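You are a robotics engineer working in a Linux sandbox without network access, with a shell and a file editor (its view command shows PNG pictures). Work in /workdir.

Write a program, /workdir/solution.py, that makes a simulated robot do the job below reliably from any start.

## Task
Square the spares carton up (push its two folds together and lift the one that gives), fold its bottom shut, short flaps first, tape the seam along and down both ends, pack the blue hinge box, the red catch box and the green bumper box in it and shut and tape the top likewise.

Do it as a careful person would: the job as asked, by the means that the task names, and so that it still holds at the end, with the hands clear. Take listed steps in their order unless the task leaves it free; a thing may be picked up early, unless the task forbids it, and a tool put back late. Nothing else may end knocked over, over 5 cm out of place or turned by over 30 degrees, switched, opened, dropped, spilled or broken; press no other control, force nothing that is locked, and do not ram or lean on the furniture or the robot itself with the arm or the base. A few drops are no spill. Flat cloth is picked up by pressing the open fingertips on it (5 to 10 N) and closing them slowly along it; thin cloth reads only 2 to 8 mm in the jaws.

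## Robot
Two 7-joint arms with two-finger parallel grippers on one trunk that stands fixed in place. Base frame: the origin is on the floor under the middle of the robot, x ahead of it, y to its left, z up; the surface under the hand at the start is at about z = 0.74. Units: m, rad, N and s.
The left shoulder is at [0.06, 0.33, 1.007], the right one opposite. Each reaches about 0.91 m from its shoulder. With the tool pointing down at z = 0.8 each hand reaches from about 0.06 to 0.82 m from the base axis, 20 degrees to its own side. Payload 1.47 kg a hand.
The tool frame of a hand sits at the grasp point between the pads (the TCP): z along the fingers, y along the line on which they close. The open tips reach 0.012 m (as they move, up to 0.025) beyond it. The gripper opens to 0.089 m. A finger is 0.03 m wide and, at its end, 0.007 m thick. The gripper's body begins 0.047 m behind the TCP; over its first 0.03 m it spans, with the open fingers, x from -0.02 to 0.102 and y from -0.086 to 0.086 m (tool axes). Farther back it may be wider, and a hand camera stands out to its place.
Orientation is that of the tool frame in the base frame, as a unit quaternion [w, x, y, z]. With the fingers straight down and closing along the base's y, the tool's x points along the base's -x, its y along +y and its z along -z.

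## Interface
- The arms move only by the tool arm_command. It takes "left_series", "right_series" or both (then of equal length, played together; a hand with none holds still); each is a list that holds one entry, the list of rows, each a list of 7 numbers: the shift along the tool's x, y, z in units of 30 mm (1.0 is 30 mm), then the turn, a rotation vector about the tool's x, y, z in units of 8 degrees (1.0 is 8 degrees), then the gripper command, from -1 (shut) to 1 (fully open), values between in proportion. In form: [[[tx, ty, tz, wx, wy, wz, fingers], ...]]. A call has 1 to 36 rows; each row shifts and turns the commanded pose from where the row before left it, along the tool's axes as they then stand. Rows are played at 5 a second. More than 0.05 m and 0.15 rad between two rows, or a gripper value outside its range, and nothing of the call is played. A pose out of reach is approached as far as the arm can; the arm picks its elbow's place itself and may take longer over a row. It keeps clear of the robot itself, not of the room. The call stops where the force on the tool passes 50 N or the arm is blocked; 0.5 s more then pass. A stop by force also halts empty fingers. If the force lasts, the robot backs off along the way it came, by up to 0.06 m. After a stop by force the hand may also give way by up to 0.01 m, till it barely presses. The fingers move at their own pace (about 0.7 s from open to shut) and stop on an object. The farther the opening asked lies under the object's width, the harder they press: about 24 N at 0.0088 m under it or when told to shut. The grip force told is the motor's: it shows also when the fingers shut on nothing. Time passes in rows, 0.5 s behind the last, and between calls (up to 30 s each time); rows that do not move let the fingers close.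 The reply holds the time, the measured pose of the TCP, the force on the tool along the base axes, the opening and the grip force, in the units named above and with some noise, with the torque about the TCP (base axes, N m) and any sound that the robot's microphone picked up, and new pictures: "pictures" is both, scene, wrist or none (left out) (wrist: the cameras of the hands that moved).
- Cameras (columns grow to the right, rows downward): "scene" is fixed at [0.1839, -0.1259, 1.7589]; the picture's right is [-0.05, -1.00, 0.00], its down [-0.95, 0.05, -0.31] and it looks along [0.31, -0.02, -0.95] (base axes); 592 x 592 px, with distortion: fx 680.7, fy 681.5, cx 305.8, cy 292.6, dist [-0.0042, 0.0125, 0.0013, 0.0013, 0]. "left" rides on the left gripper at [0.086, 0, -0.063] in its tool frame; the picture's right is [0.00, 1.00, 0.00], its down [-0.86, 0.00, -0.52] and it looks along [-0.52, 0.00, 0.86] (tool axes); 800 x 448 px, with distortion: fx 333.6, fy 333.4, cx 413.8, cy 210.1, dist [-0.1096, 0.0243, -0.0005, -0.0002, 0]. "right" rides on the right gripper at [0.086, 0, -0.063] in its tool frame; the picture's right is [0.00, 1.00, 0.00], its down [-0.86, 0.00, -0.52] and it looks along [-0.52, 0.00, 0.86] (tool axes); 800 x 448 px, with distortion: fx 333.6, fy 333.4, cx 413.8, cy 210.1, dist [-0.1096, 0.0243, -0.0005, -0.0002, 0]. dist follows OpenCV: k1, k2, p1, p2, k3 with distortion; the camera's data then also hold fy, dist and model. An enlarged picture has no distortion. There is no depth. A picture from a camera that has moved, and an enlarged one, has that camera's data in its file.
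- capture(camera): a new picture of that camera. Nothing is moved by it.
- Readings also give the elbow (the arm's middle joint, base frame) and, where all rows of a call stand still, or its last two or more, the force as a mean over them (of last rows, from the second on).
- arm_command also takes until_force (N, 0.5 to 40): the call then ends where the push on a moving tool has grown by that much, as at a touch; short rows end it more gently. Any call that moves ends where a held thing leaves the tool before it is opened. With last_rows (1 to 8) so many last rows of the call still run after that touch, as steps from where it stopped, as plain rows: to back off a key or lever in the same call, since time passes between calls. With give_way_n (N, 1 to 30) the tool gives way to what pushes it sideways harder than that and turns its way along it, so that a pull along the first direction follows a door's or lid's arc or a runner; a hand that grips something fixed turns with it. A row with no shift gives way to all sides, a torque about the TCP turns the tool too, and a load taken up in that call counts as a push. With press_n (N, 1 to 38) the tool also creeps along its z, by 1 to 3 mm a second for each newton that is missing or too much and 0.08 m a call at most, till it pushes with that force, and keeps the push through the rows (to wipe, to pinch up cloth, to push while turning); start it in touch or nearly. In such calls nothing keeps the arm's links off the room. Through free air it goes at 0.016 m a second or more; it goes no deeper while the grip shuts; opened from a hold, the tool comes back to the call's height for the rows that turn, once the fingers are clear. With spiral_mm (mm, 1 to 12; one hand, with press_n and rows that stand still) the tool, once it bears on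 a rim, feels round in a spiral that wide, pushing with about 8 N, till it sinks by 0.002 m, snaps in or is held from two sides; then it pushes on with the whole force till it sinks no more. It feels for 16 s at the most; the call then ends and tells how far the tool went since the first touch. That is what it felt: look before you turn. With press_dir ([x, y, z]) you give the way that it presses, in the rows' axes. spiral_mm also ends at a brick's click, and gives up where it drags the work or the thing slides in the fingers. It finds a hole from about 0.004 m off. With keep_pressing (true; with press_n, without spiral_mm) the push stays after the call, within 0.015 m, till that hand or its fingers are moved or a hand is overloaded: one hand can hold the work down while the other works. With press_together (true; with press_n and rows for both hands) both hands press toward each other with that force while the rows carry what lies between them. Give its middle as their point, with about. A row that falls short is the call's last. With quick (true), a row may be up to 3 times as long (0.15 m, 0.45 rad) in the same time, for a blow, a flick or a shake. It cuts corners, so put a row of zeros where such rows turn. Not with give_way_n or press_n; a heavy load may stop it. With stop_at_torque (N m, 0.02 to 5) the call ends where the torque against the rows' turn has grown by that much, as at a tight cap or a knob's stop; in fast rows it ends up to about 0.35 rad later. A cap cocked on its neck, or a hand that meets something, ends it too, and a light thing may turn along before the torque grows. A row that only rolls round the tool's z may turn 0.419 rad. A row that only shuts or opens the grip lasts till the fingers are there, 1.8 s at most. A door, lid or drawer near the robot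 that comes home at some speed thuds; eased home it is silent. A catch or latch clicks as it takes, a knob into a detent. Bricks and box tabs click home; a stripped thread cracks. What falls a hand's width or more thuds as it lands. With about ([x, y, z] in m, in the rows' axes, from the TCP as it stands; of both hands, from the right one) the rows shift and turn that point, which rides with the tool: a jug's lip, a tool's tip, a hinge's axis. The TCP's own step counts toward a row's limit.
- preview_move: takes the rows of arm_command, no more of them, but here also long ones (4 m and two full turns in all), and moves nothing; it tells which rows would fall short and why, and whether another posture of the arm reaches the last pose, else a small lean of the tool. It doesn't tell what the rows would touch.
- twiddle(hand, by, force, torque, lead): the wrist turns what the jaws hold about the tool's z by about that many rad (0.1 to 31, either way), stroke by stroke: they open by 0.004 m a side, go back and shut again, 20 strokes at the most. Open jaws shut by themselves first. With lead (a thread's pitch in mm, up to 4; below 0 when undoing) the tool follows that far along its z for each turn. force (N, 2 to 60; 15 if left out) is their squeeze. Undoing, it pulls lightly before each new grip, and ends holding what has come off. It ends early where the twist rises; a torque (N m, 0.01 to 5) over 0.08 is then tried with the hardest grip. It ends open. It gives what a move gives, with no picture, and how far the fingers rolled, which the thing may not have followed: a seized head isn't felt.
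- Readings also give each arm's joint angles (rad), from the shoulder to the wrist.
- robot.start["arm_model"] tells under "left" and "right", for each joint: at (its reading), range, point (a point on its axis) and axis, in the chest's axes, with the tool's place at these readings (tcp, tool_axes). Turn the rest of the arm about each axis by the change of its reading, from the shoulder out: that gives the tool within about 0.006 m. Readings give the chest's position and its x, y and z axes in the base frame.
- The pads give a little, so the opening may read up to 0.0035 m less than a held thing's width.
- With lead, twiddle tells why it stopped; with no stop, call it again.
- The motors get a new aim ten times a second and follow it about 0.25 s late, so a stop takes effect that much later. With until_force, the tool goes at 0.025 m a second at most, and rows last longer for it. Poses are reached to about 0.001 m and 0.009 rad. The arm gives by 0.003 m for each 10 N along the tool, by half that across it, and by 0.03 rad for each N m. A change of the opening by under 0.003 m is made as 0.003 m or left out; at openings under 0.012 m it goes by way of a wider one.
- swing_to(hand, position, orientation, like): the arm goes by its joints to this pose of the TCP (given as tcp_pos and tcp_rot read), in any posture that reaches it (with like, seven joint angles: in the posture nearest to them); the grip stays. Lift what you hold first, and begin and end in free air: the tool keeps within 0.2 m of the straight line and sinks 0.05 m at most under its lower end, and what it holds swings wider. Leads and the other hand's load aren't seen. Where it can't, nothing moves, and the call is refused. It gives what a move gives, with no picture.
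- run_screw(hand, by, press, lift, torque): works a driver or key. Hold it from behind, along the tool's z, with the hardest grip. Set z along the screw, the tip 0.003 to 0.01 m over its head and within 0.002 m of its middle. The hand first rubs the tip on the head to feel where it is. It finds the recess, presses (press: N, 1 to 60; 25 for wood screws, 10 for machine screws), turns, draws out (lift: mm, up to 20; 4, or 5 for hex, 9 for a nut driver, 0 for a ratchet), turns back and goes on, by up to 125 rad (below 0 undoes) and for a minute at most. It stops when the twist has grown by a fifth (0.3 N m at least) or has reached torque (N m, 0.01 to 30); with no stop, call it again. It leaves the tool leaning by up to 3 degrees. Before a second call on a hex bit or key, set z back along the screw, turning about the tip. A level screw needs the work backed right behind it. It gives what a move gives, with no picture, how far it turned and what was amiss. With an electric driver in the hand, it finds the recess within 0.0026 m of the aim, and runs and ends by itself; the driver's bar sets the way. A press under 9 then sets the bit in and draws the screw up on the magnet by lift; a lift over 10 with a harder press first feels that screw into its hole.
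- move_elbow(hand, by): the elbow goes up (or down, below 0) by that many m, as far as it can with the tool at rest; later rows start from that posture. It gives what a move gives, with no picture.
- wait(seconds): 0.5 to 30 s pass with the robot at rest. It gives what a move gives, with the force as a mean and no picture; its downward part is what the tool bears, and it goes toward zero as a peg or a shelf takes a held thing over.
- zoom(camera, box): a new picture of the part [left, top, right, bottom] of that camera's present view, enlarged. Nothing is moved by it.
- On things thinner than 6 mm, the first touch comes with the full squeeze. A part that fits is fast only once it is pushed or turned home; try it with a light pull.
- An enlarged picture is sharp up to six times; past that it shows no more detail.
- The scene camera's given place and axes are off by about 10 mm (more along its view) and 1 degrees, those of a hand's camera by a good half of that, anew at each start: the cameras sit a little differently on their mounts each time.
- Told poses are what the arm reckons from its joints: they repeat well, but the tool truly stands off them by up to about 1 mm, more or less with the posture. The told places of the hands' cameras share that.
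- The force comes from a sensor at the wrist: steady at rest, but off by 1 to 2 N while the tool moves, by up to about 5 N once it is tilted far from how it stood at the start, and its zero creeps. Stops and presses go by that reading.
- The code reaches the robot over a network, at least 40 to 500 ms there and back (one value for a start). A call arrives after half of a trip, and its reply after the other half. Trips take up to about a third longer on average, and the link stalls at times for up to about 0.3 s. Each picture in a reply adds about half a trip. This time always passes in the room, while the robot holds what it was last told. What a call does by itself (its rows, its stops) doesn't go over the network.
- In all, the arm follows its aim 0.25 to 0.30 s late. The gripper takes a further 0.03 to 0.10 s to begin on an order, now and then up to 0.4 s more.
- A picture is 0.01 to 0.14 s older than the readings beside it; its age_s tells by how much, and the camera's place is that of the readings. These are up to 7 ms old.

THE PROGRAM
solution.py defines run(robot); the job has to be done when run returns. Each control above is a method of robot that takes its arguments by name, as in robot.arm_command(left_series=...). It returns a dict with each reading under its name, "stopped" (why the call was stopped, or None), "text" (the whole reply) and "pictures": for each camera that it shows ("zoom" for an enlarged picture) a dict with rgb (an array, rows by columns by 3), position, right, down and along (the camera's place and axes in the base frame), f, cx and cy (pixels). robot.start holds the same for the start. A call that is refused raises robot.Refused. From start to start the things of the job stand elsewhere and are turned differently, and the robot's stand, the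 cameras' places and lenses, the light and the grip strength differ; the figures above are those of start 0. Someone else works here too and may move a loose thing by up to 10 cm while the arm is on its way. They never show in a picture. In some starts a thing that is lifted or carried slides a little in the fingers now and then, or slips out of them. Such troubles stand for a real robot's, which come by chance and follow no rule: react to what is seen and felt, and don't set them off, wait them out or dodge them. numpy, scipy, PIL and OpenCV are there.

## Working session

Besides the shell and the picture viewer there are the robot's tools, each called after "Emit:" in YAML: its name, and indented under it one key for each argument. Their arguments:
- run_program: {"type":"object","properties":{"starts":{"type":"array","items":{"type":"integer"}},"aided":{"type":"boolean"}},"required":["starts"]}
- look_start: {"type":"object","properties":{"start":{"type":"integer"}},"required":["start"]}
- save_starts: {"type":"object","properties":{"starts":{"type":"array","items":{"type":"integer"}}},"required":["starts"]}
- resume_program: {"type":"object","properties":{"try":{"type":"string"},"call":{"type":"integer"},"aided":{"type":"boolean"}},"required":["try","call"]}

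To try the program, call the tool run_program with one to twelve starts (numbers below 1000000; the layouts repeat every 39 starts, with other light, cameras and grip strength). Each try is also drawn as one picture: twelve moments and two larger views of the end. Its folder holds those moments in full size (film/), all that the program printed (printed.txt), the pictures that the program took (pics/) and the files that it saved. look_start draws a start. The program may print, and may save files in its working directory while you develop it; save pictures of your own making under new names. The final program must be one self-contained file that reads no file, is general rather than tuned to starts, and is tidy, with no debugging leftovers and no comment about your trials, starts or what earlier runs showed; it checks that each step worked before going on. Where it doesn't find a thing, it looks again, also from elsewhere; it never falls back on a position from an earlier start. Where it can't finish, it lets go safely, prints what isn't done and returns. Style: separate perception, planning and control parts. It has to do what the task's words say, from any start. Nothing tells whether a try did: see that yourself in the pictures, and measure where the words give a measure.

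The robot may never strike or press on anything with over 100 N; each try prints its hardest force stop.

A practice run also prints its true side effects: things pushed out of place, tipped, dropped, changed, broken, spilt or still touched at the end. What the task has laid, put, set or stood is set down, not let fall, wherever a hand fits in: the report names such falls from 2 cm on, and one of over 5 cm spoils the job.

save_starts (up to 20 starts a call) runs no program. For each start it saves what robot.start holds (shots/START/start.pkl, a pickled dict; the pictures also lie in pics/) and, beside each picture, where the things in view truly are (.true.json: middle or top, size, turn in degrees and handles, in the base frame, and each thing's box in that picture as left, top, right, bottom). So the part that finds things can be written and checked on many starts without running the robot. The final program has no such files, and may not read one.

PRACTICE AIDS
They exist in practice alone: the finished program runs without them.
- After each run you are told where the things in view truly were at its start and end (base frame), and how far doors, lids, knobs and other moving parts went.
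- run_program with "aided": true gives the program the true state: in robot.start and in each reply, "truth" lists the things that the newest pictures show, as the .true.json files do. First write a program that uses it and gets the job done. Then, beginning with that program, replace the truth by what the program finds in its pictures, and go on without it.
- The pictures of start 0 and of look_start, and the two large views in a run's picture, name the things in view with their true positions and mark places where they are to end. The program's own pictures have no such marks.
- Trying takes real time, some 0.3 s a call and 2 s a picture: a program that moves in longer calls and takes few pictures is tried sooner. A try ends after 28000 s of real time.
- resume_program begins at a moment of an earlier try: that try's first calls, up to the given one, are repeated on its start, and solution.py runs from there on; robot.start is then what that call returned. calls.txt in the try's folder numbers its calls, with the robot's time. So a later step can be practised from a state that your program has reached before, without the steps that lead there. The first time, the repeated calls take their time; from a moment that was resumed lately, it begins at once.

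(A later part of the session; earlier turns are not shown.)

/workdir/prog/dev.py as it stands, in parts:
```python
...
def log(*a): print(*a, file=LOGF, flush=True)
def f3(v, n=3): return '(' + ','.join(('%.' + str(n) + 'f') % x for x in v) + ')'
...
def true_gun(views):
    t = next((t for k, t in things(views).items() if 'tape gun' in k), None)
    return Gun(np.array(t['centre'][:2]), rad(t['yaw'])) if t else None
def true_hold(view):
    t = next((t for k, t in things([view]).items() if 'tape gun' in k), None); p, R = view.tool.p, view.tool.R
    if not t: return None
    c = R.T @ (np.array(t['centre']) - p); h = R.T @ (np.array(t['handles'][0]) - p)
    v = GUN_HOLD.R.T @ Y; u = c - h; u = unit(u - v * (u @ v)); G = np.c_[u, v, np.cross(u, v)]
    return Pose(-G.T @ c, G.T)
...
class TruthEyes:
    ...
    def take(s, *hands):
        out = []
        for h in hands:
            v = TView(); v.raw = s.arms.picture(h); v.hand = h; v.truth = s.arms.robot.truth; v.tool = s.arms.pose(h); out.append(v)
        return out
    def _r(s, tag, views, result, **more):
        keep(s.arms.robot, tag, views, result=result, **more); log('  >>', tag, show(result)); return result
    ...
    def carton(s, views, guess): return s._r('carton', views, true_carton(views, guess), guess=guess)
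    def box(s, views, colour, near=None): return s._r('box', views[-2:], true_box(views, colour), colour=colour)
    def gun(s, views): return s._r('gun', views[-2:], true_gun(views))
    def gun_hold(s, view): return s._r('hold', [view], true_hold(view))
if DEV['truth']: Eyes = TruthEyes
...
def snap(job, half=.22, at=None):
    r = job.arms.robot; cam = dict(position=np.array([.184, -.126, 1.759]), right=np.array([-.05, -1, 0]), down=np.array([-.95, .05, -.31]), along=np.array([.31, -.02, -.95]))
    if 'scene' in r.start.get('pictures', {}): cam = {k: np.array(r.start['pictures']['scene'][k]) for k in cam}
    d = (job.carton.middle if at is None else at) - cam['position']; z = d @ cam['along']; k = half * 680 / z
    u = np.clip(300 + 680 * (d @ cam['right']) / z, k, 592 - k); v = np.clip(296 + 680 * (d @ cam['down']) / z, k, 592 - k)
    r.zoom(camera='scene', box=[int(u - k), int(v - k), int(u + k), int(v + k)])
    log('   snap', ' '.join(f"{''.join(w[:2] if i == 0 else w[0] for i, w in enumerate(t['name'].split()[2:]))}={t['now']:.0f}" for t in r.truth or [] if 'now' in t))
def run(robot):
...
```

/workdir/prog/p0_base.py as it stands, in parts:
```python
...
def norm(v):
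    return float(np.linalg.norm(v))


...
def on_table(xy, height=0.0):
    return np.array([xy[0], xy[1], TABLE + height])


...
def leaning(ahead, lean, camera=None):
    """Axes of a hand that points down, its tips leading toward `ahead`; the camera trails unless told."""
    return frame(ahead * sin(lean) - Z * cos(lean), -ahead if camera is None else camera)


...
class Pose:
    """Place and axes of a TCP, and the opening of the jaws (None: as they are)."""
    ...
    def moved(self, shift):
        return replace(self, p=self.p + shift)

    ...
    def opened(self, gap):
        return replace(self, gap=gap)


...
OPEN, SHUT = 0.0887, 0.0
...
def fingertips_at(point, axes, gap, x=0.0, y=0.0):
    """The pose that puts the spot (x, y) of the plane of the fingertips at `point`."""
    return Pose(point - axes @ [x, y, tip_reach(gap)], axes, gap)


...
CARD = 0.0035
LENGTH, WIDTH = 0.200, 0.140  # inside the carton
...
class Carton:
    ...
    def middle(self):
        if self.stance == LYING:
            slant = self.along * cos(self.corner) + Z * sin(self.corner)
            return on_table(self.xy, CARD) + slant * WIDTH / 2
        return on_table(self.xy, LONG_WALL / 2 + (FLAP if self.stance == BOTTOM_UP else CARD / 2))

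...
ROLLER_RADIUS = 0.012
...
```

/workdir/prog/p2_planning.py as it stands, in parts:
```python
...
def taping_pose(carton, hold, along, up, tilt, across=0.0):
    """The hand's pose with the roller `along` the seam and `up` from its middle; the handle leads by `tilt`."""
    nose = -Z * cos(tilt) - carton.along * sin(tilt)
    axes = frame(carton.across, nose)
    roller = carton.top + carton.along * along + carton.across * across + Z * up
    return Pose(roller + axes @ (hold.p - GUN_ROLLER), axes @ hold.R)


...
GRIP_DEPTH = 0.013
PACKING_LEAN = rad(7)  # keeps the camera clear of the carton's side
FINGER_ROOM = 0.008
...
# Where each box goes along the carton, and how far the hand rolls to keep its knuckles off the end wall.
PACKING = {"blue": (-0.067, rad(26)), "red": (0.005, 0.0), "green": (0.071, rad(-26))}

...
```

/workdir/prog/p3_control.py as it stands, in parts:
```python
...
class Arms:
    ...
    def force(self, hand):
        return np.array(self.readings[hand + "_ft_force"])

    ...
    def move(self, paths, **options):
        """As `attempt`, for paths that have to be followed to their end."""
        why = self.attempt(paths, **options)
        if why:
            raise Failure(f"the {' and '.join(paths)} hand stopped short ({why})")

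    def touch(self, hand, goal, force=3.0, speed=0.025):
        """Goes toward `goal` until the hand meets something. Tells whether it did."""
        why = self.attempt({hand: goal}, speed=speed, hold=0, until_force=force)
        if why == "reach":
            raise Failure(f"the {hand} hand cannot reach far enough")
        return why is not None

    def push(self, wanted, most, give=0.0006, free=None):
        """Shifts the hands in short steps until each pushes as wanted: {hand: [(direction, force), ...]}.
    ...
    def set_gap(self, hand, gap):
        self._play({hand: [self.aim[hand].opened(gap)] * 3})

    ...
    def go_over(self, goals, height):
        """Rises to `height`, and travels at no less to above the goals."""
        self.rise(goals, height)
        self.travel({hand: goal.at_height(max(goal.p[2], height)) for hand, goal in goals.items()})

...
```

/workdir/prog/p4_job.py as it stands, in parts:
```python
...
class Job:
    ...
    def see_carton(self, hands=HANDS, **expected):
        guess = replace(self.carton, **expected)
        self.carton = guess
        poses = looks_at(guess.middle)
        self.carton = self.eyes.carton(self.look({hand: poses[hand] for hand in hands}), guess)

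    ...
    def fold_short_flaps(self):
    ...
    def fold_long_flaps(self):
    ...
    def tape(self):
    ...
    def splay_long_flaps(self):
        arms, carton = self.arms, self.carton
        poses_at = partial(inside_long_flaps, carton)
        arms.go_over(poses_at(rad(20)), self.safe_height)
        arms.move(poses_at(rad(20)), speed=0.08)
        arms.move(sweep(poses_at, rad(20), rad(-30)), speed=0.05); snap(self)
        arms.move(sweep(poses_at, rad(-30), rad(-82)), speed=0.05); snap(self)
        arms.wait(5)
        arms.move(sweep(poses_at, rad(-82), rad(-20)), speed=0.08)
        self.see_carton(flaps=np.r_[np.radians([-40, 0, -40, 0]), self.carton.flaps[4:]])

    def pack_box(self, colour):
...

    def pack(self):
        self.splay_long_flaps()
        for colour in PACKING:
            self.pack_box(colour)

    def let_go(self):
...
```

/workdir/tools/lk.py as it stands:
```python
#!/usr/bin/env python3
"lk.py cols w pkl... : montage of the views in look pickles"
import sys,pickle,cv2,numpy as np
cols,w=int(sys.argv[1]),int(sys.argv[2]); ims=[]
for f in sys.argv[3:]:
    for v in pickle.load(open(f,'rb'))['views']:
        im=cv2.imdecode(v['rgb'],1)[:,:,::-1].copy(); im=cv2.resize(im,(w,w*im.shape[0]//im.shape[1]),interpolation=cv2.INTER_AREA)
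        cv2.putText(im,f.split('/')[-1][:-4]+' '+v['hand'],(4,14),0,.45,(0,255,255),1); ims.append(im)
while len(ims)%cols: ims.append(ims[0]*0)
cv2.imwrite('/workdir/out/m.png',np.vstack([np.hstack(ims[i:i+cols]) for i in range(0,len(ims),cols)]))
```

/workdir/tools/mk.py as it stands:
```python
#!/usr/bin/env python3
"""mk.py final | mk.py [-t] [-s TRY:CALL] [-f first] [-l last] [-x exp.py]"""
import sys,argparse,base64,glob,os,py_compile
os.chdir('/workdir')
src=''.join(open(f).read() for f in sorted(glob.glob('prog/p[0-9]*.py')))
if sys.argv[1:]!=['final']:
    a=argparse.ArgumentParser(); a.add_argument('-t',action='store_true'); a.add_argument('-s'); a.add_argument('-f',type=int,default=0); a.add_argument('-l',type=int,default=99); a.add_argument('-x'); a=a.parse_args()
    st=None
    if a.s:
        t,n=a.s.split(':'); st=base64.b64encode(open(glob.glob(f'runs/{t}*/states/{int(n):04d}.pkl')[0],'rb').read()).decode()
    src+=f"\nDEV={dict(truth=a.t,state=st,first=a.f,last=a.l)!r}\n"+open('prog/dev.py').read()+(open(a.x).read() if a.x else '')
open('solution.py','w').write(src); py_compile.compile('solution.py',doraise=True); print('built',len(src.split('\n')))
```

View /workdir/out/m.png

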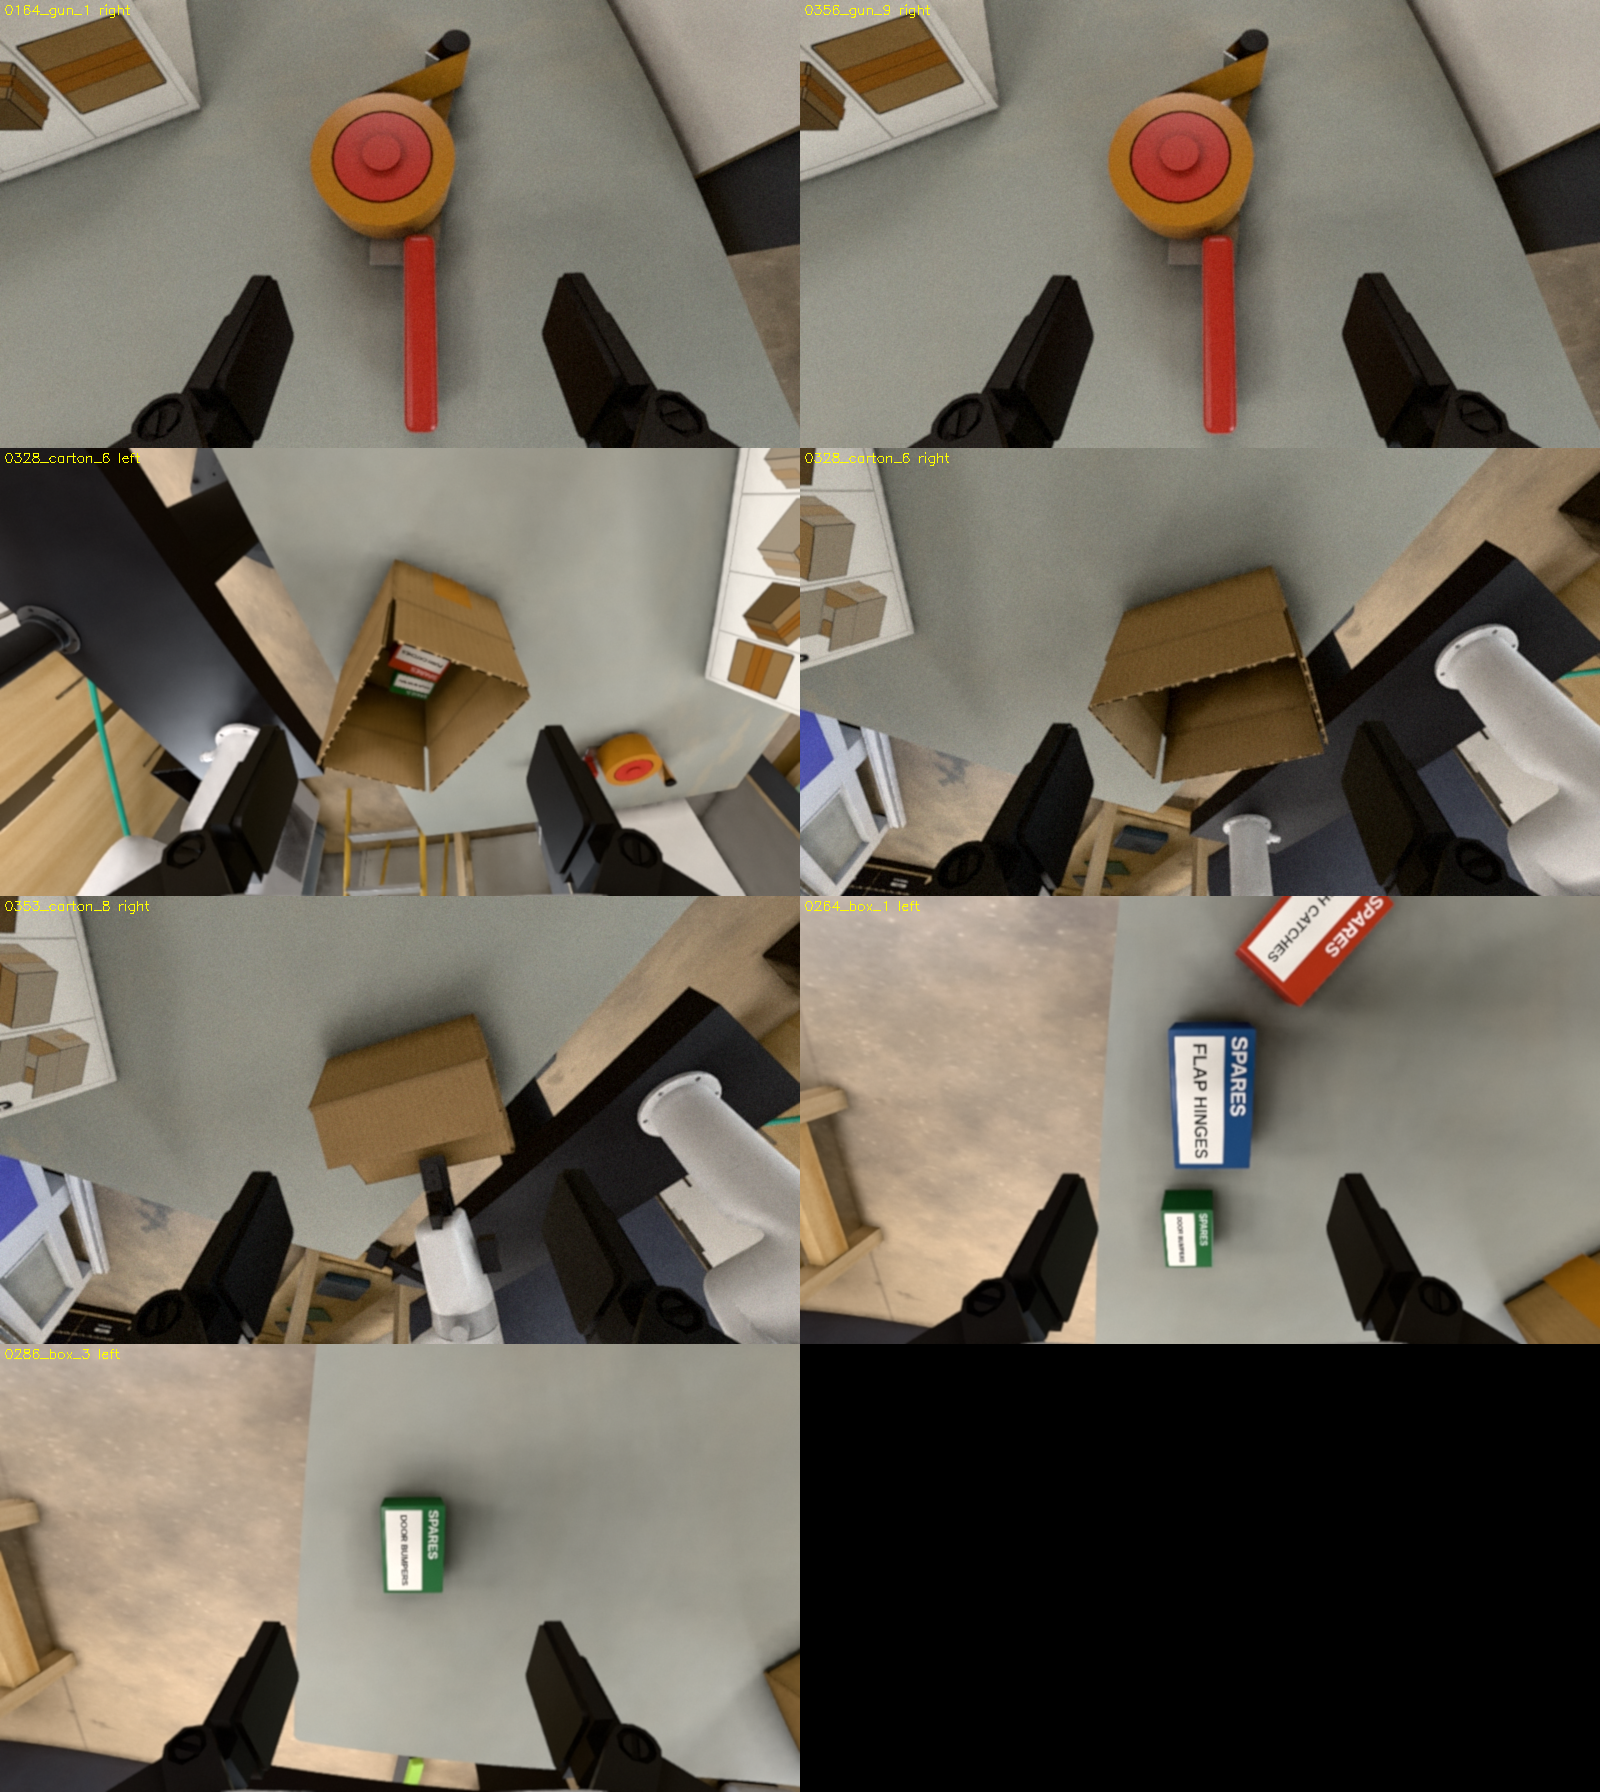

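```bash
cd /workdir; chmod +x tools/*.py
python3 - <<'EOF'
p='prog/dev.py'; s=open(p).read()
s=s.replace("def gun(s, views): return s._r('gun', views[-2:], true_gun(views))","def gun(s, views): return s._r('gun', views[-2:], true_gun(views) or s.arms.robot.job.gun)")
s=s.replace("def gun_hold(s, view): return s._r('hold', [view], true_hold(view))","def gun_hold(s, view): return s._r('hold', [view], true_hold(view) or Pose(np.array([-.0594, -.0183, .0025]), leaning(X, rad(50.2), X)))")
open(p,'w').write(s)
p='prog/p2_planning.py'; s=open(p).read()
s=s.replace('''PACKING = {"blue": (-0.067, rad(26)), "red": (0.005, 0.0), "green": (0.071, rad(-26))}''','''PACKING = {"blue": (-0.060, rad(22)), "red": (0.062, rad(-22)), "green": (0.002, 0.0)}''')
s=s.replace("PACKING_LEAN = rad(7)","PACKING_LEAN = rad(9)")
s+='''

def spreading_pose(carton):
    """Shut fingertips between the two boxes at the carton's ends."""
    tips = on_table(carton.xy, 0.021) + carton.along * PACKING["green"][0]
    return fingertips_at(tips, leaning(carton.across, PACKING_LEAN, carton.across), SHUT)
'''
open(p,'w').write(s)
p='prog/p4_job.py'; s=open(p).read()
s=s.replace("; snap(self)","").replace("rad(-82)","rad(-92)")
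s=s.replace('''        for colour in PACKING:
            self.pack_box(colour)
''','''        self.pack_box("blue")
        self.pack_box("red")
        self.spread_boxes()
        self.pack_box("green")
''').replace('''    def pack(self):''','''    def spread_boxes(self):
        arms, pose = self.arms, spreading_pose(self.carton)
        arms.go_over({"left": pose}, self.safe_height)
        arms.move({"left": pose.moved(Z * 0.035)}, speed=0.1)
        arms.touch("left", pose)
        snap(self)
        arms.move({"left": [pose.opened(gap) for gap in (0.03, 0.045, 0.058, 0.068)]})
        arms.set_gap("left", 0.055)
        self.see_carton()

    def pack(self):''')
open(p,'w').write(s)
p='prog/dev.py'; s=open(p).read()
s=s.replace('''for t in r.truth or [] if 'now' in t))''','''for t in r.truth or [] if 'now' in t),
        *[f"{t['name'][:3]}{f3(np.c_[job.carton.along, job.carton.across, Z].T @ (np.array(t['centre']) - on_table(job.carton.xy)))}y{(t['yaw'] - math.degrees(job.carton.heading)) % 180:.0f}t{t['tilt']:.0f}" for t in r.truth or [] if t['name'].endswith(' box') and norm(np.array(t['centre'][:2]) - job.carton.xy) < .15])''')
open(p,'w').write(s)
EOF
cat > exp/x3.py <<'EOF'
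def experiment(job):
    job.pack(); snap(job); job.fold_short_flaps(); snap(job); job.fold_long_flaps(); job.tape(); snap(job)
EOF
tools/mk.py -t -s 044:251 -x exp/x3.py
```

```text
built 1321
```

Emit:
resume_program:
  try: "044_start1"
  call: 251
  aided: true

```text
start 1: the program ran to its end; ended at 824 s after 170 calls; force stops 0; side effects: none; picture: runs/048_start1/film.png
truly, at the start (base frame, m): spares carton middle [0.59, -0.112, 0.742], turned -78.0 degrees; blue hinge box middle [0.642, 0.242, 0.758], turned -125.0 degrees; spares carton inside top [0.546, -0.121, 0.813], turned -78.0 degrees; red catch box middle [0.759, 0.272, 0.759], turned 149.0 degrees; green bumper box middle [0.694, 0.061, 0.754], turned 129.0 degrees; spares carton back bottom flap middle [0.534, -0.267, 0.751], turned to 0.0 degrees (shut 90.0, open 0.0); spares carton front bottom flap middle [0.505, -0.13, 0.742], turned to 0.0 degrees (shut 90.0, open 0.0); spares carton left bottom flap middle [0.503, -0.099, 0.748], turned to 0.0 degrees (shut 90.0, open 0.0); spares carton back wall middle [0.618, -0.249, 0.751], turned to 178.0 degrees (shut 90.0, open 0.0); spares carton left wall middle [0.584, -0.083, 0.748], turned to 2.0 degrees (shut 90.0, open 0.0); spares carton left top flap middle [0.664, -0.066, 0.748], turned to 0.0 degrees (shut 90.0, open 0.0); spares carton back top flap middle [0.703, -0.231, 0.751], turned to 0.0 degrees (shut 90.0, open 0.0); spares carton front top flap middle [0.674, -0.094, 0.742], turned to 0.0 degrees (shut 90.0, open 0.0)
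truly, at the end (base frame, m): spares carton middle [0.511, -0.234, 0.792], turned -128.0 degrees; spares carton left top flap middle [0.494, -0.139, 0.839], turned to 90.0 degrees (shut 90.0, open 0.0); spares carton front top flap middle [0.483, -0.212, 0.843], turned to 90.2 degrees (shut 90.0, open 0.0); spares carton right top flap middle [0.412, -0.243, 0.839], turned to 90.0 degrees (shut 90.0, open 0.0); spares carton back top flap middle [0.424, -0.17, 0.843], turned to 90.3 degrees (shut 90.0, open 0.0); spares carton left wall middle [0.516, -0.11, 0.792], turned to 89.0 degrees (shut 90.0, open 0.0); spares carton back wall middle [0.396, -0.148, 0.792], turned to 91.0 degrees (shut 90.0, open 0.0); spares carton right wall middle [0.391, -0.271, 0.792], turned to 89.0 degrees (shut 90.0, open 0.0); red tape gun middle [0.744, -0.538, 0.769], turned -11.0 degrees
truly, parts that move: spares carton back bottom flap turns from 90 (shut) to 0 (open) degrees: 0 at the start, 0 to 90.1 on the way, 90 at the end; spares carton front bottom flap turns from 90 (shut) to 0 (open) degrees: 0 at the start, 0 to 90.2 on the way, 90 at the end; spares carton left bottom flap turns from 90 (shut) to 0 (open) degrees: 0 at the start, 0 to 89.9 on the way, 89.7 at the end; spares carton back wall turns from 90 (shut) to 0 (open) degrees: 178 at the start, 90.9 to 178 on the way, 91 at the end; spares carton left wall turns from 90 (shut) to 0 (open) degrees: 2 at the start, 2 to 89.1 on the way, 89 at the end; spares carton left top flap turns from 90 (shut) to 0 (open) degrees: 0 at the start, 0 to 140.9 on the way, 90 at the end; spares carton back top flap turns from 90 (shut) to 0 (open) degrees: 0 at the start, -88.5 to 90.3 on the way, 90.3 at the end; spares carton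 front top flap turns from 90 (shut) to 0 (open) degrees: 0 at the start, -87.4 to 90.3 on the way, 90.2 at the end
```

```bash
cd /workdir; cat > tools/lq.sh <<'EOF'
#!/bin/bash
# lq.sh [run]: log without the lines where nothing is felt
d=$(ls -dt /workdir/runs/${1}*/ | head -1); echo $d
python3 - $d/log.txt ${2:-3} <<'PY'
import sys,re
for l in open(sys.argv[1]):
    l=l.rstrip()
    if l.startswith('[') and '!!' not in l and 'REFUSED' not in l:
        F=[abs(float(x)) for m in re.findall(r'F\(([^)]*)\)',l) for x in m.split(',')]
        if max(F+[0])<float(sys.argv[2]): continue
    print(re.sub(r'([(,])-?0\.0([,)])',r'\g<1>0\2',l)[:230])
PY
EOF
chmod +x tools/lq.sh; tools/lq.sh
```

```text
/workdir/runs/048_start1/
-- pack @251
-- splay_long_flaps @251
[254] 485s x7 |l F(0.2,5.5,0.3) e(-0,2,1) |r F(1.3,-5.9,-1.2) e(-0,-2,-1)
[255] 489s x14 |l F(-0.4,2.0,2.5) e(1,1,3) |r F(0.8,-3.7,4.2) e(-1,-0,3)
[256] 494s wait |r F(0.7,-3.1,3.4)
  >> carton upright (0.4516,-0.1860) h-129.2 a92.4 (-51,-0,-50,0,90,90,90,90)
-- pack_box blue @261
-- pick_box blue Grasp(hand='left', turn=3.141592653589793, lean=0.15707963267948966) @261
  >> box blue (0.6460,0.3110) h-170.0
[278] 532s x6 |l F(-0.2,0.9,-0.5) e(1,0,8) g52.0 !! stopped in row 5 (left hand): touch
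  >> carton upright (0.4515,-0.1875) h-129.4 a92.4 (-51,-0,-50,0,90,90,90,90)
-- pack_box red @283
-- pick_box red Grasp(hand='left', turn=3.141592653589793, lean=0.15707963267948966) @283
  >> box red (0.7590,0.2720) h149.0
[300] 575s x6 |l F(-0.2,0.2,-0.3) e(-2,0,8) g48.0 !! stopped in row 5 (left hand): touch
  >> carton upright (0.4515,-0.1870) h-129.3 a92.5 (-51,-0,-50,0,90,90,90,90)
-- spread_boxes @305
   snap babf=90 frbf=90 baw=93 ribf=90 lebf=90 riw=87 lew=87 batf=-51 frtf=-50 ritf=-0 letf=0 blu(-0.056,-0.001,0.025)y92t0 red(0.054,-0.000,0.026)y91t0
  >> carton upright (0.4515,-0.1870) h-129.3 a92.5 (-51,-0,-50,0,90,90,90,90)
-- pack_box green @315
-- pick_box green Grasp(hand='left', turn=3.141592653589793, lean=0.15707963267948966) @315
  >> box green (0.5260,0.3100) h-170.0
[332] 636s x6 |l F(0,0.6,0.1) e(-1,-0,5) g39.2 !! stopped in row 6 (left hand): touch
  >> carton upright (0.4515,-0.1870) h-129.3 a92.5 (-51,-0,-50,0,90,90,90,90)
   snap letf=0 frtf=-50 ritf=-0 batf=-51 lew=87 baw=93 riw=87 lebf=90 frbf=90 ribf=90 babf=90 blu(-0.072,-0.000,0.025)y90t0 red(0.074,-0.001,0.026)y90t0 gre(0.001,0.000,0.018)y90t0
-- fold_short_flaps @339
[342] 658s x24 |l F(2.0,0.4,4.4) e(4,1,4) |r F(-4.2,-2.6,11.1) e(-5,0,7) r(0.3,0.9,0.3)
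[343] 673s wait |l F(2.1,0.3,4.3) |r F(-4.6,-2.2,10.5)
  >> carton upright (0.4505,-0.1865) h-129.4 a92.4 (-51,84,-50,85,90,90,90,90)
   snap frtf=-50 letf=85 batf=-51 ritf=84 lew=87 baw=93 riw=87 lebf=90 frbf=90 ribf=90 babf=90 blu(-0.072,-0.000,0.025)y90t0 red(0.075,-0.000,0.026)y90t0 gre(0.001,0.001,0.017)y90t0
-- fold_long_flaps @349
[352] 695s x32 |l F(-1.4,-3.1,3.6) e(-1,1,4) |r F(3.6,3.7,3.0) e(0,4,3)
[353] 698s x8 |l F(-2.4,-0.1,5.6) e(-1,2,6) |r F(2.9,1.6,4.3) e(-0,2,4)
[354] 698s x2 |l F(-2.4,0.1,5.4) |r F(3.6,1.0,5.8) e(-0,2,5)
[355] 700s x2 |l F(-2.6,0.7,5.3) |r F(6.1,-0.4,13.6) e(-0,2,8)
[356] 701s x2 |l F(-2.5,0.5,5.1) |r F(5.5,0.1,11.5) e(-0,2,7)
[357] 704s x16 |l F(-0.5,-4.7,6.1) e(0,-1,5) |r F(5.2,0,11.1)
[358] 706s x2 |l F(-1.4,-4.5,9.7) e(-0,0,7) |r F(4.9,0.4,11.1)
[359] 707s x2 |l F(-0.8,-3.6,10.8) e(0,1,9) r(0.8,-0.3,0.1) |r F(5.0,0.4,10.9)
[360] 708s x2 |l F(-2.4,-5.3,15.3) e(0,1,11) r(0.9,-0.4,0.2) |r F(4.9,0.4,10.9)
[361] 710s x7 |l F(-2.3,-5.5,15.2) |r F(1.5,-1.2,-1.0)
[362] 711s x2 |l F(-1.1,-0.6,16.6) e(-0,4,14) r(1.3,-0.6,0.1)
[363] 712s x2 |l F(-1.6,-1.7,19.5) e(-0,4,15) r(1.4,-0.6,0.1)
[364] 713s x2 |l F(-2.6,-0.8,19.6) e(-0,5,15) r(1.4,-0.5,0.2)
[365] 714s x2 |l F(-2.0,0.9,18.7) e(-0,5,15) r(1.5,-0.6,0.2)
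[366] 715s x2 |l F(-1.8,1.1,18.8) e(-0,5,15) r(1.5,-0.6,0.2)
[367] 716s x2 |l F(-2.6,-0.6,19.7) e(-0,4,15) r(1.4,-0.5,0.2)
[368] 718s x3 |l F(-1.6,-1.5,20.1) |r F(1.7,-1.3,-0.7)
[369] 722s x17 |l F(-1.7,-1.8,19.7) |r F(0.5,-0.8,-0.2)
  >> carton upright (0.4535,-0.1905) h-127.8 a90.7 (90,90,53,90,90,90,90,90)
-- tape @370
-- pick_gun @370
[371] 726s x17 |l F(-1.6,-1.4,19.5) |r F(-1.1,-0.5,0.3) e(1,-0,1)
[372] 728s x4 |l F(-1.5,-1.4,19.7) |r F(-1.3,-0.3,0.4)
  >> gun gun (0.7440,-0.5380) h-11.0
[374] 729s x5 |l F(-1.4,-1.3,19.6) |r F(-1.1,0,0.6)
[375] 732s x11 |l F(-1.3,-1.5,19.7) |r F(-1.4,-0.3,0.3)
[376] 734s x3 |l F(-1.3,-1.4,19.7) |r F(-1.5,-0.2,0.6) g22.0
[377] 737s x8 |l F(-1.6,-1.6,19.9) |r F(-1.4,-0.5,-3.7) g22.0
[378] 744s x28 |l F(-1.3,-1.4,19.6) |r F(1.8,-1.2,-5.0) g22.0
  >> hold pose (-0.0599,-0.0179,0.0016) z(0.762,0.000,-0.648)
-- lay_tape pose (-0.0599,-0.0179,0.0016) z(0.762,0.000,-0.648) @379
[380] 748s x13 |l F(-1.3,-1.3,19.8) |r F(1.9,-1.0,-4.6) e(1,-2,1) g22.0
[381] 751s x10 |l F(-1.2,-1.1,19.7) |r F(1.9,-1.1,-4.8) e(0,-2,1) g22.0
[382] 752s x2 |l F(-1.3,-1.0,19.5) |r F(1.5,-1.5,-4.9) e(-0,-1,1) g22.0
[383] 753s x2 |l F(-1.2,-1.2,19.5) |r F(-0.9,-1.2,-4.6) e(-1,-1,1) r(-0.2,0.9,0.4) g22.0
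[384] 754s x2 |l F(-1.0,-1.0,19.5) |r F(-1.4,-1.5,-4.8) e(-1,-1,2) r(-0.2,1.0,0.5) g22.0
[385] 755s x2 |l F(-1.1,-1.1,19.6) |r F(-2.1,-1.1,-4.7) e(-2,-2,2) r(-0.2,1.3,0.6) g22.0 !! heard: rip
[386] 758s x12 |l F(-1.2,-1.2,19.7) |r F(-2.0,-1.5,-4.9) e(-1,-2,2) r(-0.2,1.3,0.2) g22.0 !! heard: snap, rip
[387] 761s x9 |l F(-1.3,-1.0,19.7) |r F(1.6,-1.2,-5.1) e(1,-2,1) g22.0
[388] 763s x8 |l F(-1.2,-1.1,19.4) |r F(1.6,-2.1,-2.1) e(1,-1,1) g22.0
[389] 764s x2 |l F(-1.2,-0.7,19.2) |r F(2.3,-1.7,1.7) e(1,-1,3) g22.0 !! heard: rip
[390] 765s x2 |l F(-1.1,-0.5,19.1) |r F(2.8,-1.7,5.6) e(0,-1,6) g22.0
[391] 768s x10 |l F(-1.1,-0.6,19.0) |r F(1.0,-1.3,4.2) e(-0,-0,5) r(0.2,1.1,0.2) g22.0 !! heard: rip
[392] 771s x12 |l F(-1.0,-0.5,19.0) |r F(1.2,-1.2,2.7) e(-0,-1,3) r(0.2,1.3,0.1) g22.0 !! heard: rip, rip
[393] 774s x13 |l F(-1.1,-0.6,19.1) |r F(1.8,-1.4,2.4) e(1,-1,2) r(0.1,1.2,-0.1) g22.0 !! heard: rip, rip
[394] 777s x10 |l F(-0.8,-0.4,19.0) |r F(1.3,-1.2,0.8) e(0,-1,1) r(0.1,1.3,0.1) g22.0 !! heard: rip, rip
[395] 779s x9 |l F(-1.0,-0.9,19.2) |r F(1.5,-1.5,-4.8) g22.0
[396] 780s x2 |l F(-1.1,-0.9,19.2) |r F(1.4,-1.6,-4.9) g22.0
[397] 782s x2 |l F(-1.1,-0.6,19.1) |r F(1.4,-1.6,-4.9) g22.0
[398] 782s x2 |l F(-1.0,-0.8,19.3) |r F(5.1,-1.5,-4.4) e(2,-0,1) g22.0 !! heard: rip
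[399] 784s x2 |l F(-1.0,-0.9,19.3) |r F(6.6,-1.3,-4.1) e(3,-0,1) r(0.1,-1.1,0.1) g22.0
[400] 786s x10 |l F(-1.2,-0.8,19.3) |r F(6.3,-1.2,-4.3) e(3,0,1) r(0.2,-1.0,0.1) g22.4 !! heard: rip, snap, rip
[401] 790s x13 |l F(-1.1,-0.9,19.2) |r F(1.5,-1.3,-4.7) e(1,-1,1) g22.0
[402] 790s x2 |l F(-0.9,0,18.6) |r F(1.7,-1.5,-4.9) e(1,-1,1) g22.0
[403] 792s x2 |l F(-1.2,-1.2,19.3) |r F(1.6,-1.1,-4.9) g22.0
[404] 793s x2 |l F(-0.9,-0.6,19.0) |r F(1.8,-1.3,-5.0) e(0,-2,1) g22.0
[405] 794s x2 |l F(-0.9,-1.2,19.2) |r F(1.7,-0.9,-4.7) e(0,-2,0) g22.0
[406] 796s x2 |l F(-1.1,-0.7,19.0) |r F(3.4,-1.6,-4.3) e(1,-1,1) g22.0
[407] 797s x2 |l F(-1.1,-0.9,19.3) |r F(4.8,-1.2,-3.5) e(1,-2,1) g22.0 !! heard: snap
[408] 800s x11 |l F(-0.8,-0.4,18.8) |r F(1.9,-1.7,-4.6) e(1,-2,1) g22.0
[409] 801s x5 |l F(-0.8,-1.0,19.3) |r F(1.4,-1.5,-5.2) g22.0
  >> hold pose (-0.0606,-0.0173,0.0022) z(0.768,0.000,-0.640)
-- put_gun_back pose (-0.0606,-0.0173,0.0022) z(0.768,0.000,-0.640) @410
[411] 807s x20 |l F(-1.0,-0.8,19.5) |r F(-1.2,-0.9,-3.8) g22.0
[412] 810s x7 |l F(-0.8,-0.6,18.8) |r F(-1.5,-0.5,-3.6) e(0,0,-1) g22.0
[413] 812s x7 |r F(-1.5,-0.9,-2.1) e(0,1,8) g22.0 !! stopped in row 6 (right hand): touch
  >> carton upright (0.4535,-0.1908) h-127.8 a91.1 (90,90,90,90,90,90,90,90)
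   snap letf=90 frtf=90 ritf=90 batf=90 lew=89 baw=91 riw=89 lebf=90 frbf=90 ribf=90 babf=90 blu(-0.072,-0.001,0.025)y89t0 red(0.074,-0.000,0.026)y89t0
FINISHED
end @421 cpu 9
```

```bash
cd /workdir
cat > exp/x4.py <<'EOF'
def experiment(job):
    arms, carton = job.arms, job.carton
    hold = job.eyes.gun_hold(job.eyes.take("right")[0])
    end = LENGTH / 2 + CARD + ROLLER_RADIUS
    def at(along, up, tilt): return taping_pose(carton, hold, along, up, rad(tilt))
    def go(*poses, speed=0.05): arms.move({"right": list(poses)}, speed=speed, spin=0.4)
    def press(way, force):
        before = arms.aim["right"].p
        arms.push({"right": [(way, force)]}, most=0.03, give=0.0009)
        return (arms.aim["right"].p - before) @ way
    go(at(-end - 0.015, 0.07, 20), speed=0.15)
    go(at(-end - 0.015, 0.0, 8), at(-end - 0.012, -0.04, 2), at(-end - 0.005, -0.054, 0), speed=0.1)
    wall = -end - 0.005 + press(carton.along, 5.0)
    for z in np.arange(-0.052,-0.004,0.002): log('z',round(z,3)); go(at(wall, z, 0), speed=0.03)
    go(at(-end - 0.006, 0.0, 8), at(-end - 0.006, 0.065, 20), at(-0.092, 0.065, 20), speed=0.08)
    free = arms.force("right")
    go(at(-0.092, 0.014, 20), speed=0.04)
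    arms.push({"right": [(-Z, 10.0)]}, most=0.03, give=0.0008, free={"right": free})
    top = 0.014 + arms.aim["right"].p[2] - at(-0.092, 0.014, 20).p[2]; log('top',top,arms.pose('right').p[2]- at(-0.092, 0.0, 20).p[2])
    for along, tilt in ((-0.05, 27), (0.0, 38), (0.05, 50), (0.094, 58)):
        go(at(along, top, tilt), speed=0.04)
    log('top',arms.pose('right').p[2]- at(0.094, 0.0, 58).p[2])
    go(at(0.105, 0.018, 58), at(end + 0.01, 0.012, 58), at(end + 0.012, -0.008, 58))
    wall = end + 0.012 - press(-carton.along, 6.0)
    for z in np.arange(-0.010,-0.057,-0.002): log('z',round(z,3)); go(at(wall, z, 58), speed=0.03)
    go(at(end + 0.01, -0.05, 58), at(end + 0.02, -0.04, 30))
    press(-carton.along, 4.0)
    go(at(end + 0.045, -0.02, 30), at(end + 0.045, 0.05, 20), speed=0.08)
EOF
tools/mk.py -t -s 048:379 -x exp/x4.py; tools/lk.py 2 800 runs/048_start1/looks/04[12]*carton*
```

```text
built 1347
```

Emit:
resume_program:
  try: "048_start1"
  call: 379
  aided: true

```text
start 1: the program ran to its end; ended at 845 s after 78 calls; force stops 0; side effects: spares carton back top is still touched; spares tape gun is still touched; picture: runs/049_start1/film.png
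truly, at the start (base frame, m): spares carton middle [0.59, -0.112, 0.742], turned -78.0 degrees; blue hinge box middle [0.642, 0.242, 0.758], turned -125.0 degrees; spares carton inside top [0.546, -0.121, 0.813], turned -78.0 degrees; red catch box middle [0.759, 0.272, 0.759], turned 149.0 degrees; green bumper box middle [0.694, 0.061, 0.754], turned 129.0 degrees; spares carton back bottom flap middle [0.534, -0.267, 0.751], turned to 0.0 degrees (shut 90.0, open 0.0); spares carton front bottom flap middle [0.505, -0.13, 0.742], turned to 0.0 degrees (shut 90.0, open 0.0); spares carton left bottom flap middle [0.503, -0.099, 0.748], turned to 0.0 degrees (shut 90.0, open 0.0); spares carton back wall middle [0.618, -0.249, 0.751], turned to 178.0 degrees (shut 90.0, open 0.0); spares carton left wall middle [0.584, -0.083, 0.748], turned to 2.0 degrees (shut 90.0, open 0.0); spares carton left top flap middle [0.664, -0.066, 0.748], turned to 0.0 degrees (shut 90.0, open 0.0); spares carton back top flap middle [0.703, -0.231, 0.751], turned to 0.0 degrees (shut 90.0, open 0.0); spares carton front top flap middle [0.674, -0.094, 0.742], turned to 0.0 degrees (shut 90.0, open 0.0)
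truly, at the end (base frame, m): spares carton middle [0.51, -0.234, 0.792], turned -128.0 degrees; spares carton back top flap middle [0.424, -0.17, 0.843], turned to 90.3 degrees (shut 90.0, open 0.0); spares carton back wall middle [0.396, -0.148, 0.792], turned to 91.0 degrees (shut 90.0, open 0.0); red tape gun middle [0.352, -0.317, 1.044], turned 54.0 degrees; spares carton right top flap middle [0.412, -0.243, 0.839], turned to 90.0 degrees (shut 90.0, open 0.0); spares carton left top flap middle [0.494, -0.139, 0.839], turned to 90.0 degrees (shut 90.0, open 0.0); spares carton front top flap middle [0.482, -0.212, 0.843], turned to 90.2 degrees (shut 90.0, open 0.0); spares carton back bottom flap middle [0.424, -0.17, 0.742], turned to 90.0 degrees (shut 90.0, open 0.0); spares carton left wall middle [0.516, -0.111, 0.792], turned to 89.0 degrees (shut 90.0, open 0.0); spares carton right wall middle [0.39, -0.271, 0.792], turned to 89.0 degrees (shut 90.0, open 0.0); spares carton right bottom flap middle [0.412, -0.243, 0.745], turned to 89.7 degrees (shut 90.0, open 0.0); spares carton left bottom flap middle [0.494, -0.139, 0.745], turned to 89.7 degrees (shut 90.0, open 0.0); spares carton front bottom flap middle [0.482, -0.212, 0.742], turned to 90.0 degrees (shut 90.0, open 0.0)
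truly, parts that move: spares carton back bottom flap turns from 90 (shut) to 0 (open) degrees: 0 at the start, 0 to 90.1 on the way, 90 at the end; spares carton front bottom flap turns from 90 (shut) to 0 (open) degrees: 0 at the start, 0 to 90.2 on the way, 90 at the end; spares carton left bottom flap turns from 90 (shut) to 0 (open) degrees: 0 at the start, 0 to 89.9 on the way, 89.7 at the end; spares carton back wall turns from 90 (shut) to 0 (open) degrees: 178 at the start, 90.9 to 178 on the way, 91 at the end; spares carton left wall turns from 90 (shut) to 0 (open) degrees: 2 at the start, 2 to 89.1 on the way, 89 at the end; spares carton left top flap turns from 90 (shut) to 0 (open) degrees: 0 at the start, 0 to 140.9 on the way, 90 at the end; spares carton back top flap turns from 90 (shut) to 0 (open) degrees: 0 at the start, -88.5 to 90.3 on the way, 90.3 at the end; spares carton front top flap turns from 90 (shut) to 0 (open) degrees: 0 at the start, -87.4 to 90.3 on the way, 90.2 at the end
```

```bash
cd /workdir; grep -B1 "heard" runs/049_start1/log.txt | grep -v "^--" | sed -E 's/\|l F\([^)]*\)//' | cut -c1-120; grep "^top" runs/049_start1/log.txt
```

```text
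[386] 755s x2  |r F(-1.7,-1.6,-4.6) e(-2,-2,1) r(0.1,1.5,0.4) g22.0
[387] 756s x2  |r F(-2.2,-1.1,-4.8) e(-2,-2,1) r(0.1,1.6,0.3) g22.0 !! heard: rip
z -0.05
[390] 759s x2  |r F(-2.6,-1.7,-4.8) e(-2,-3,2) r(-0.1,1.7,0.4) g22.0 !! heard: snap, rip
z -0.04
[395] 764s x2  |r F(-2.5,-1.5,-5.1) e(-2,-3,1) r(0.0,1.7,0.4) g22.0 !! heard: rip
z -0.018
[406] 776s x2  |r F(-2.3,-1.8,-5.2) e(-2,-2,1) r(-0.0,1.5,0.5) g22.4 !! heard: rip
[414] 787s x8  |r F(1.2,-1.4,-2.5) e(1,-3,1) g22.0
[415] 788s x3  |r F(2.2,-1.2,3.5) e(1,-2,4) g22.0 !! heard: rip
top 0.006559999999999899 0.011569259323303438
[417] 792s x10  |r F(0.8,-1.3,3.7) e(-0,-2,3) r(0.1,1.3,0.3) g22.0 !! heard: rip
[418] 795s x12  |r F(0.5,-1.8,2.5) e(-0,-2,2) r(0.1,1.3,0.4) g22.0 !! heard: rip, rip
[419] 798s x13  |r F(1.2,-1.5,2.0) e(-0,-2,1) r(0.1,1.2,0.4) g22.0 !! heard: rip, rip
[420] 801s x10  |r F(1.3,-1.2,0.4) e(0,-2,1) r(0.1,1.0,0.3) g22.0 !! heard: rip, rip
[424] 806s x2  |r F(5.0,-1.3,-4.7) r(-0.0,-1.0,0.2) g22.0
[425] 808s x2  |r F(6.6,-1.5,-4.3) e(2,-0,0) r(-0.0,-1.3,0.2) g22.0 !! heard: rip
z -0.016
[429] 812s x2  |r F(6.8,-1.3,-4.3) e(2,-1,1) r(0.0,-1.4,0.2) g22.4 !! heard: rip
z -0.034
[438] 821s x2  |r F(6.8,-1.1,-4.0) e(2,-0,0) r(0.1,-1.2,0.2) g22.4 !! heard: rip
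z -0.048
[445] 828s x2  |r F(6.1,-1.1,-4.4) e(2,-1,1) r(0.2,-1.1,0.2) g22.4 !! heard: snap, rip
[455] 841s x2  |r F(3.0,-1.2,-4.7) g22.0
[456] 842s x2  |r F(5.1,-1.0,-4.0) e(1,-1,1) g22.0 !! heard: snap
top 0.006559999999999899 0.011569259323303438
top 0.007493594015424376
```

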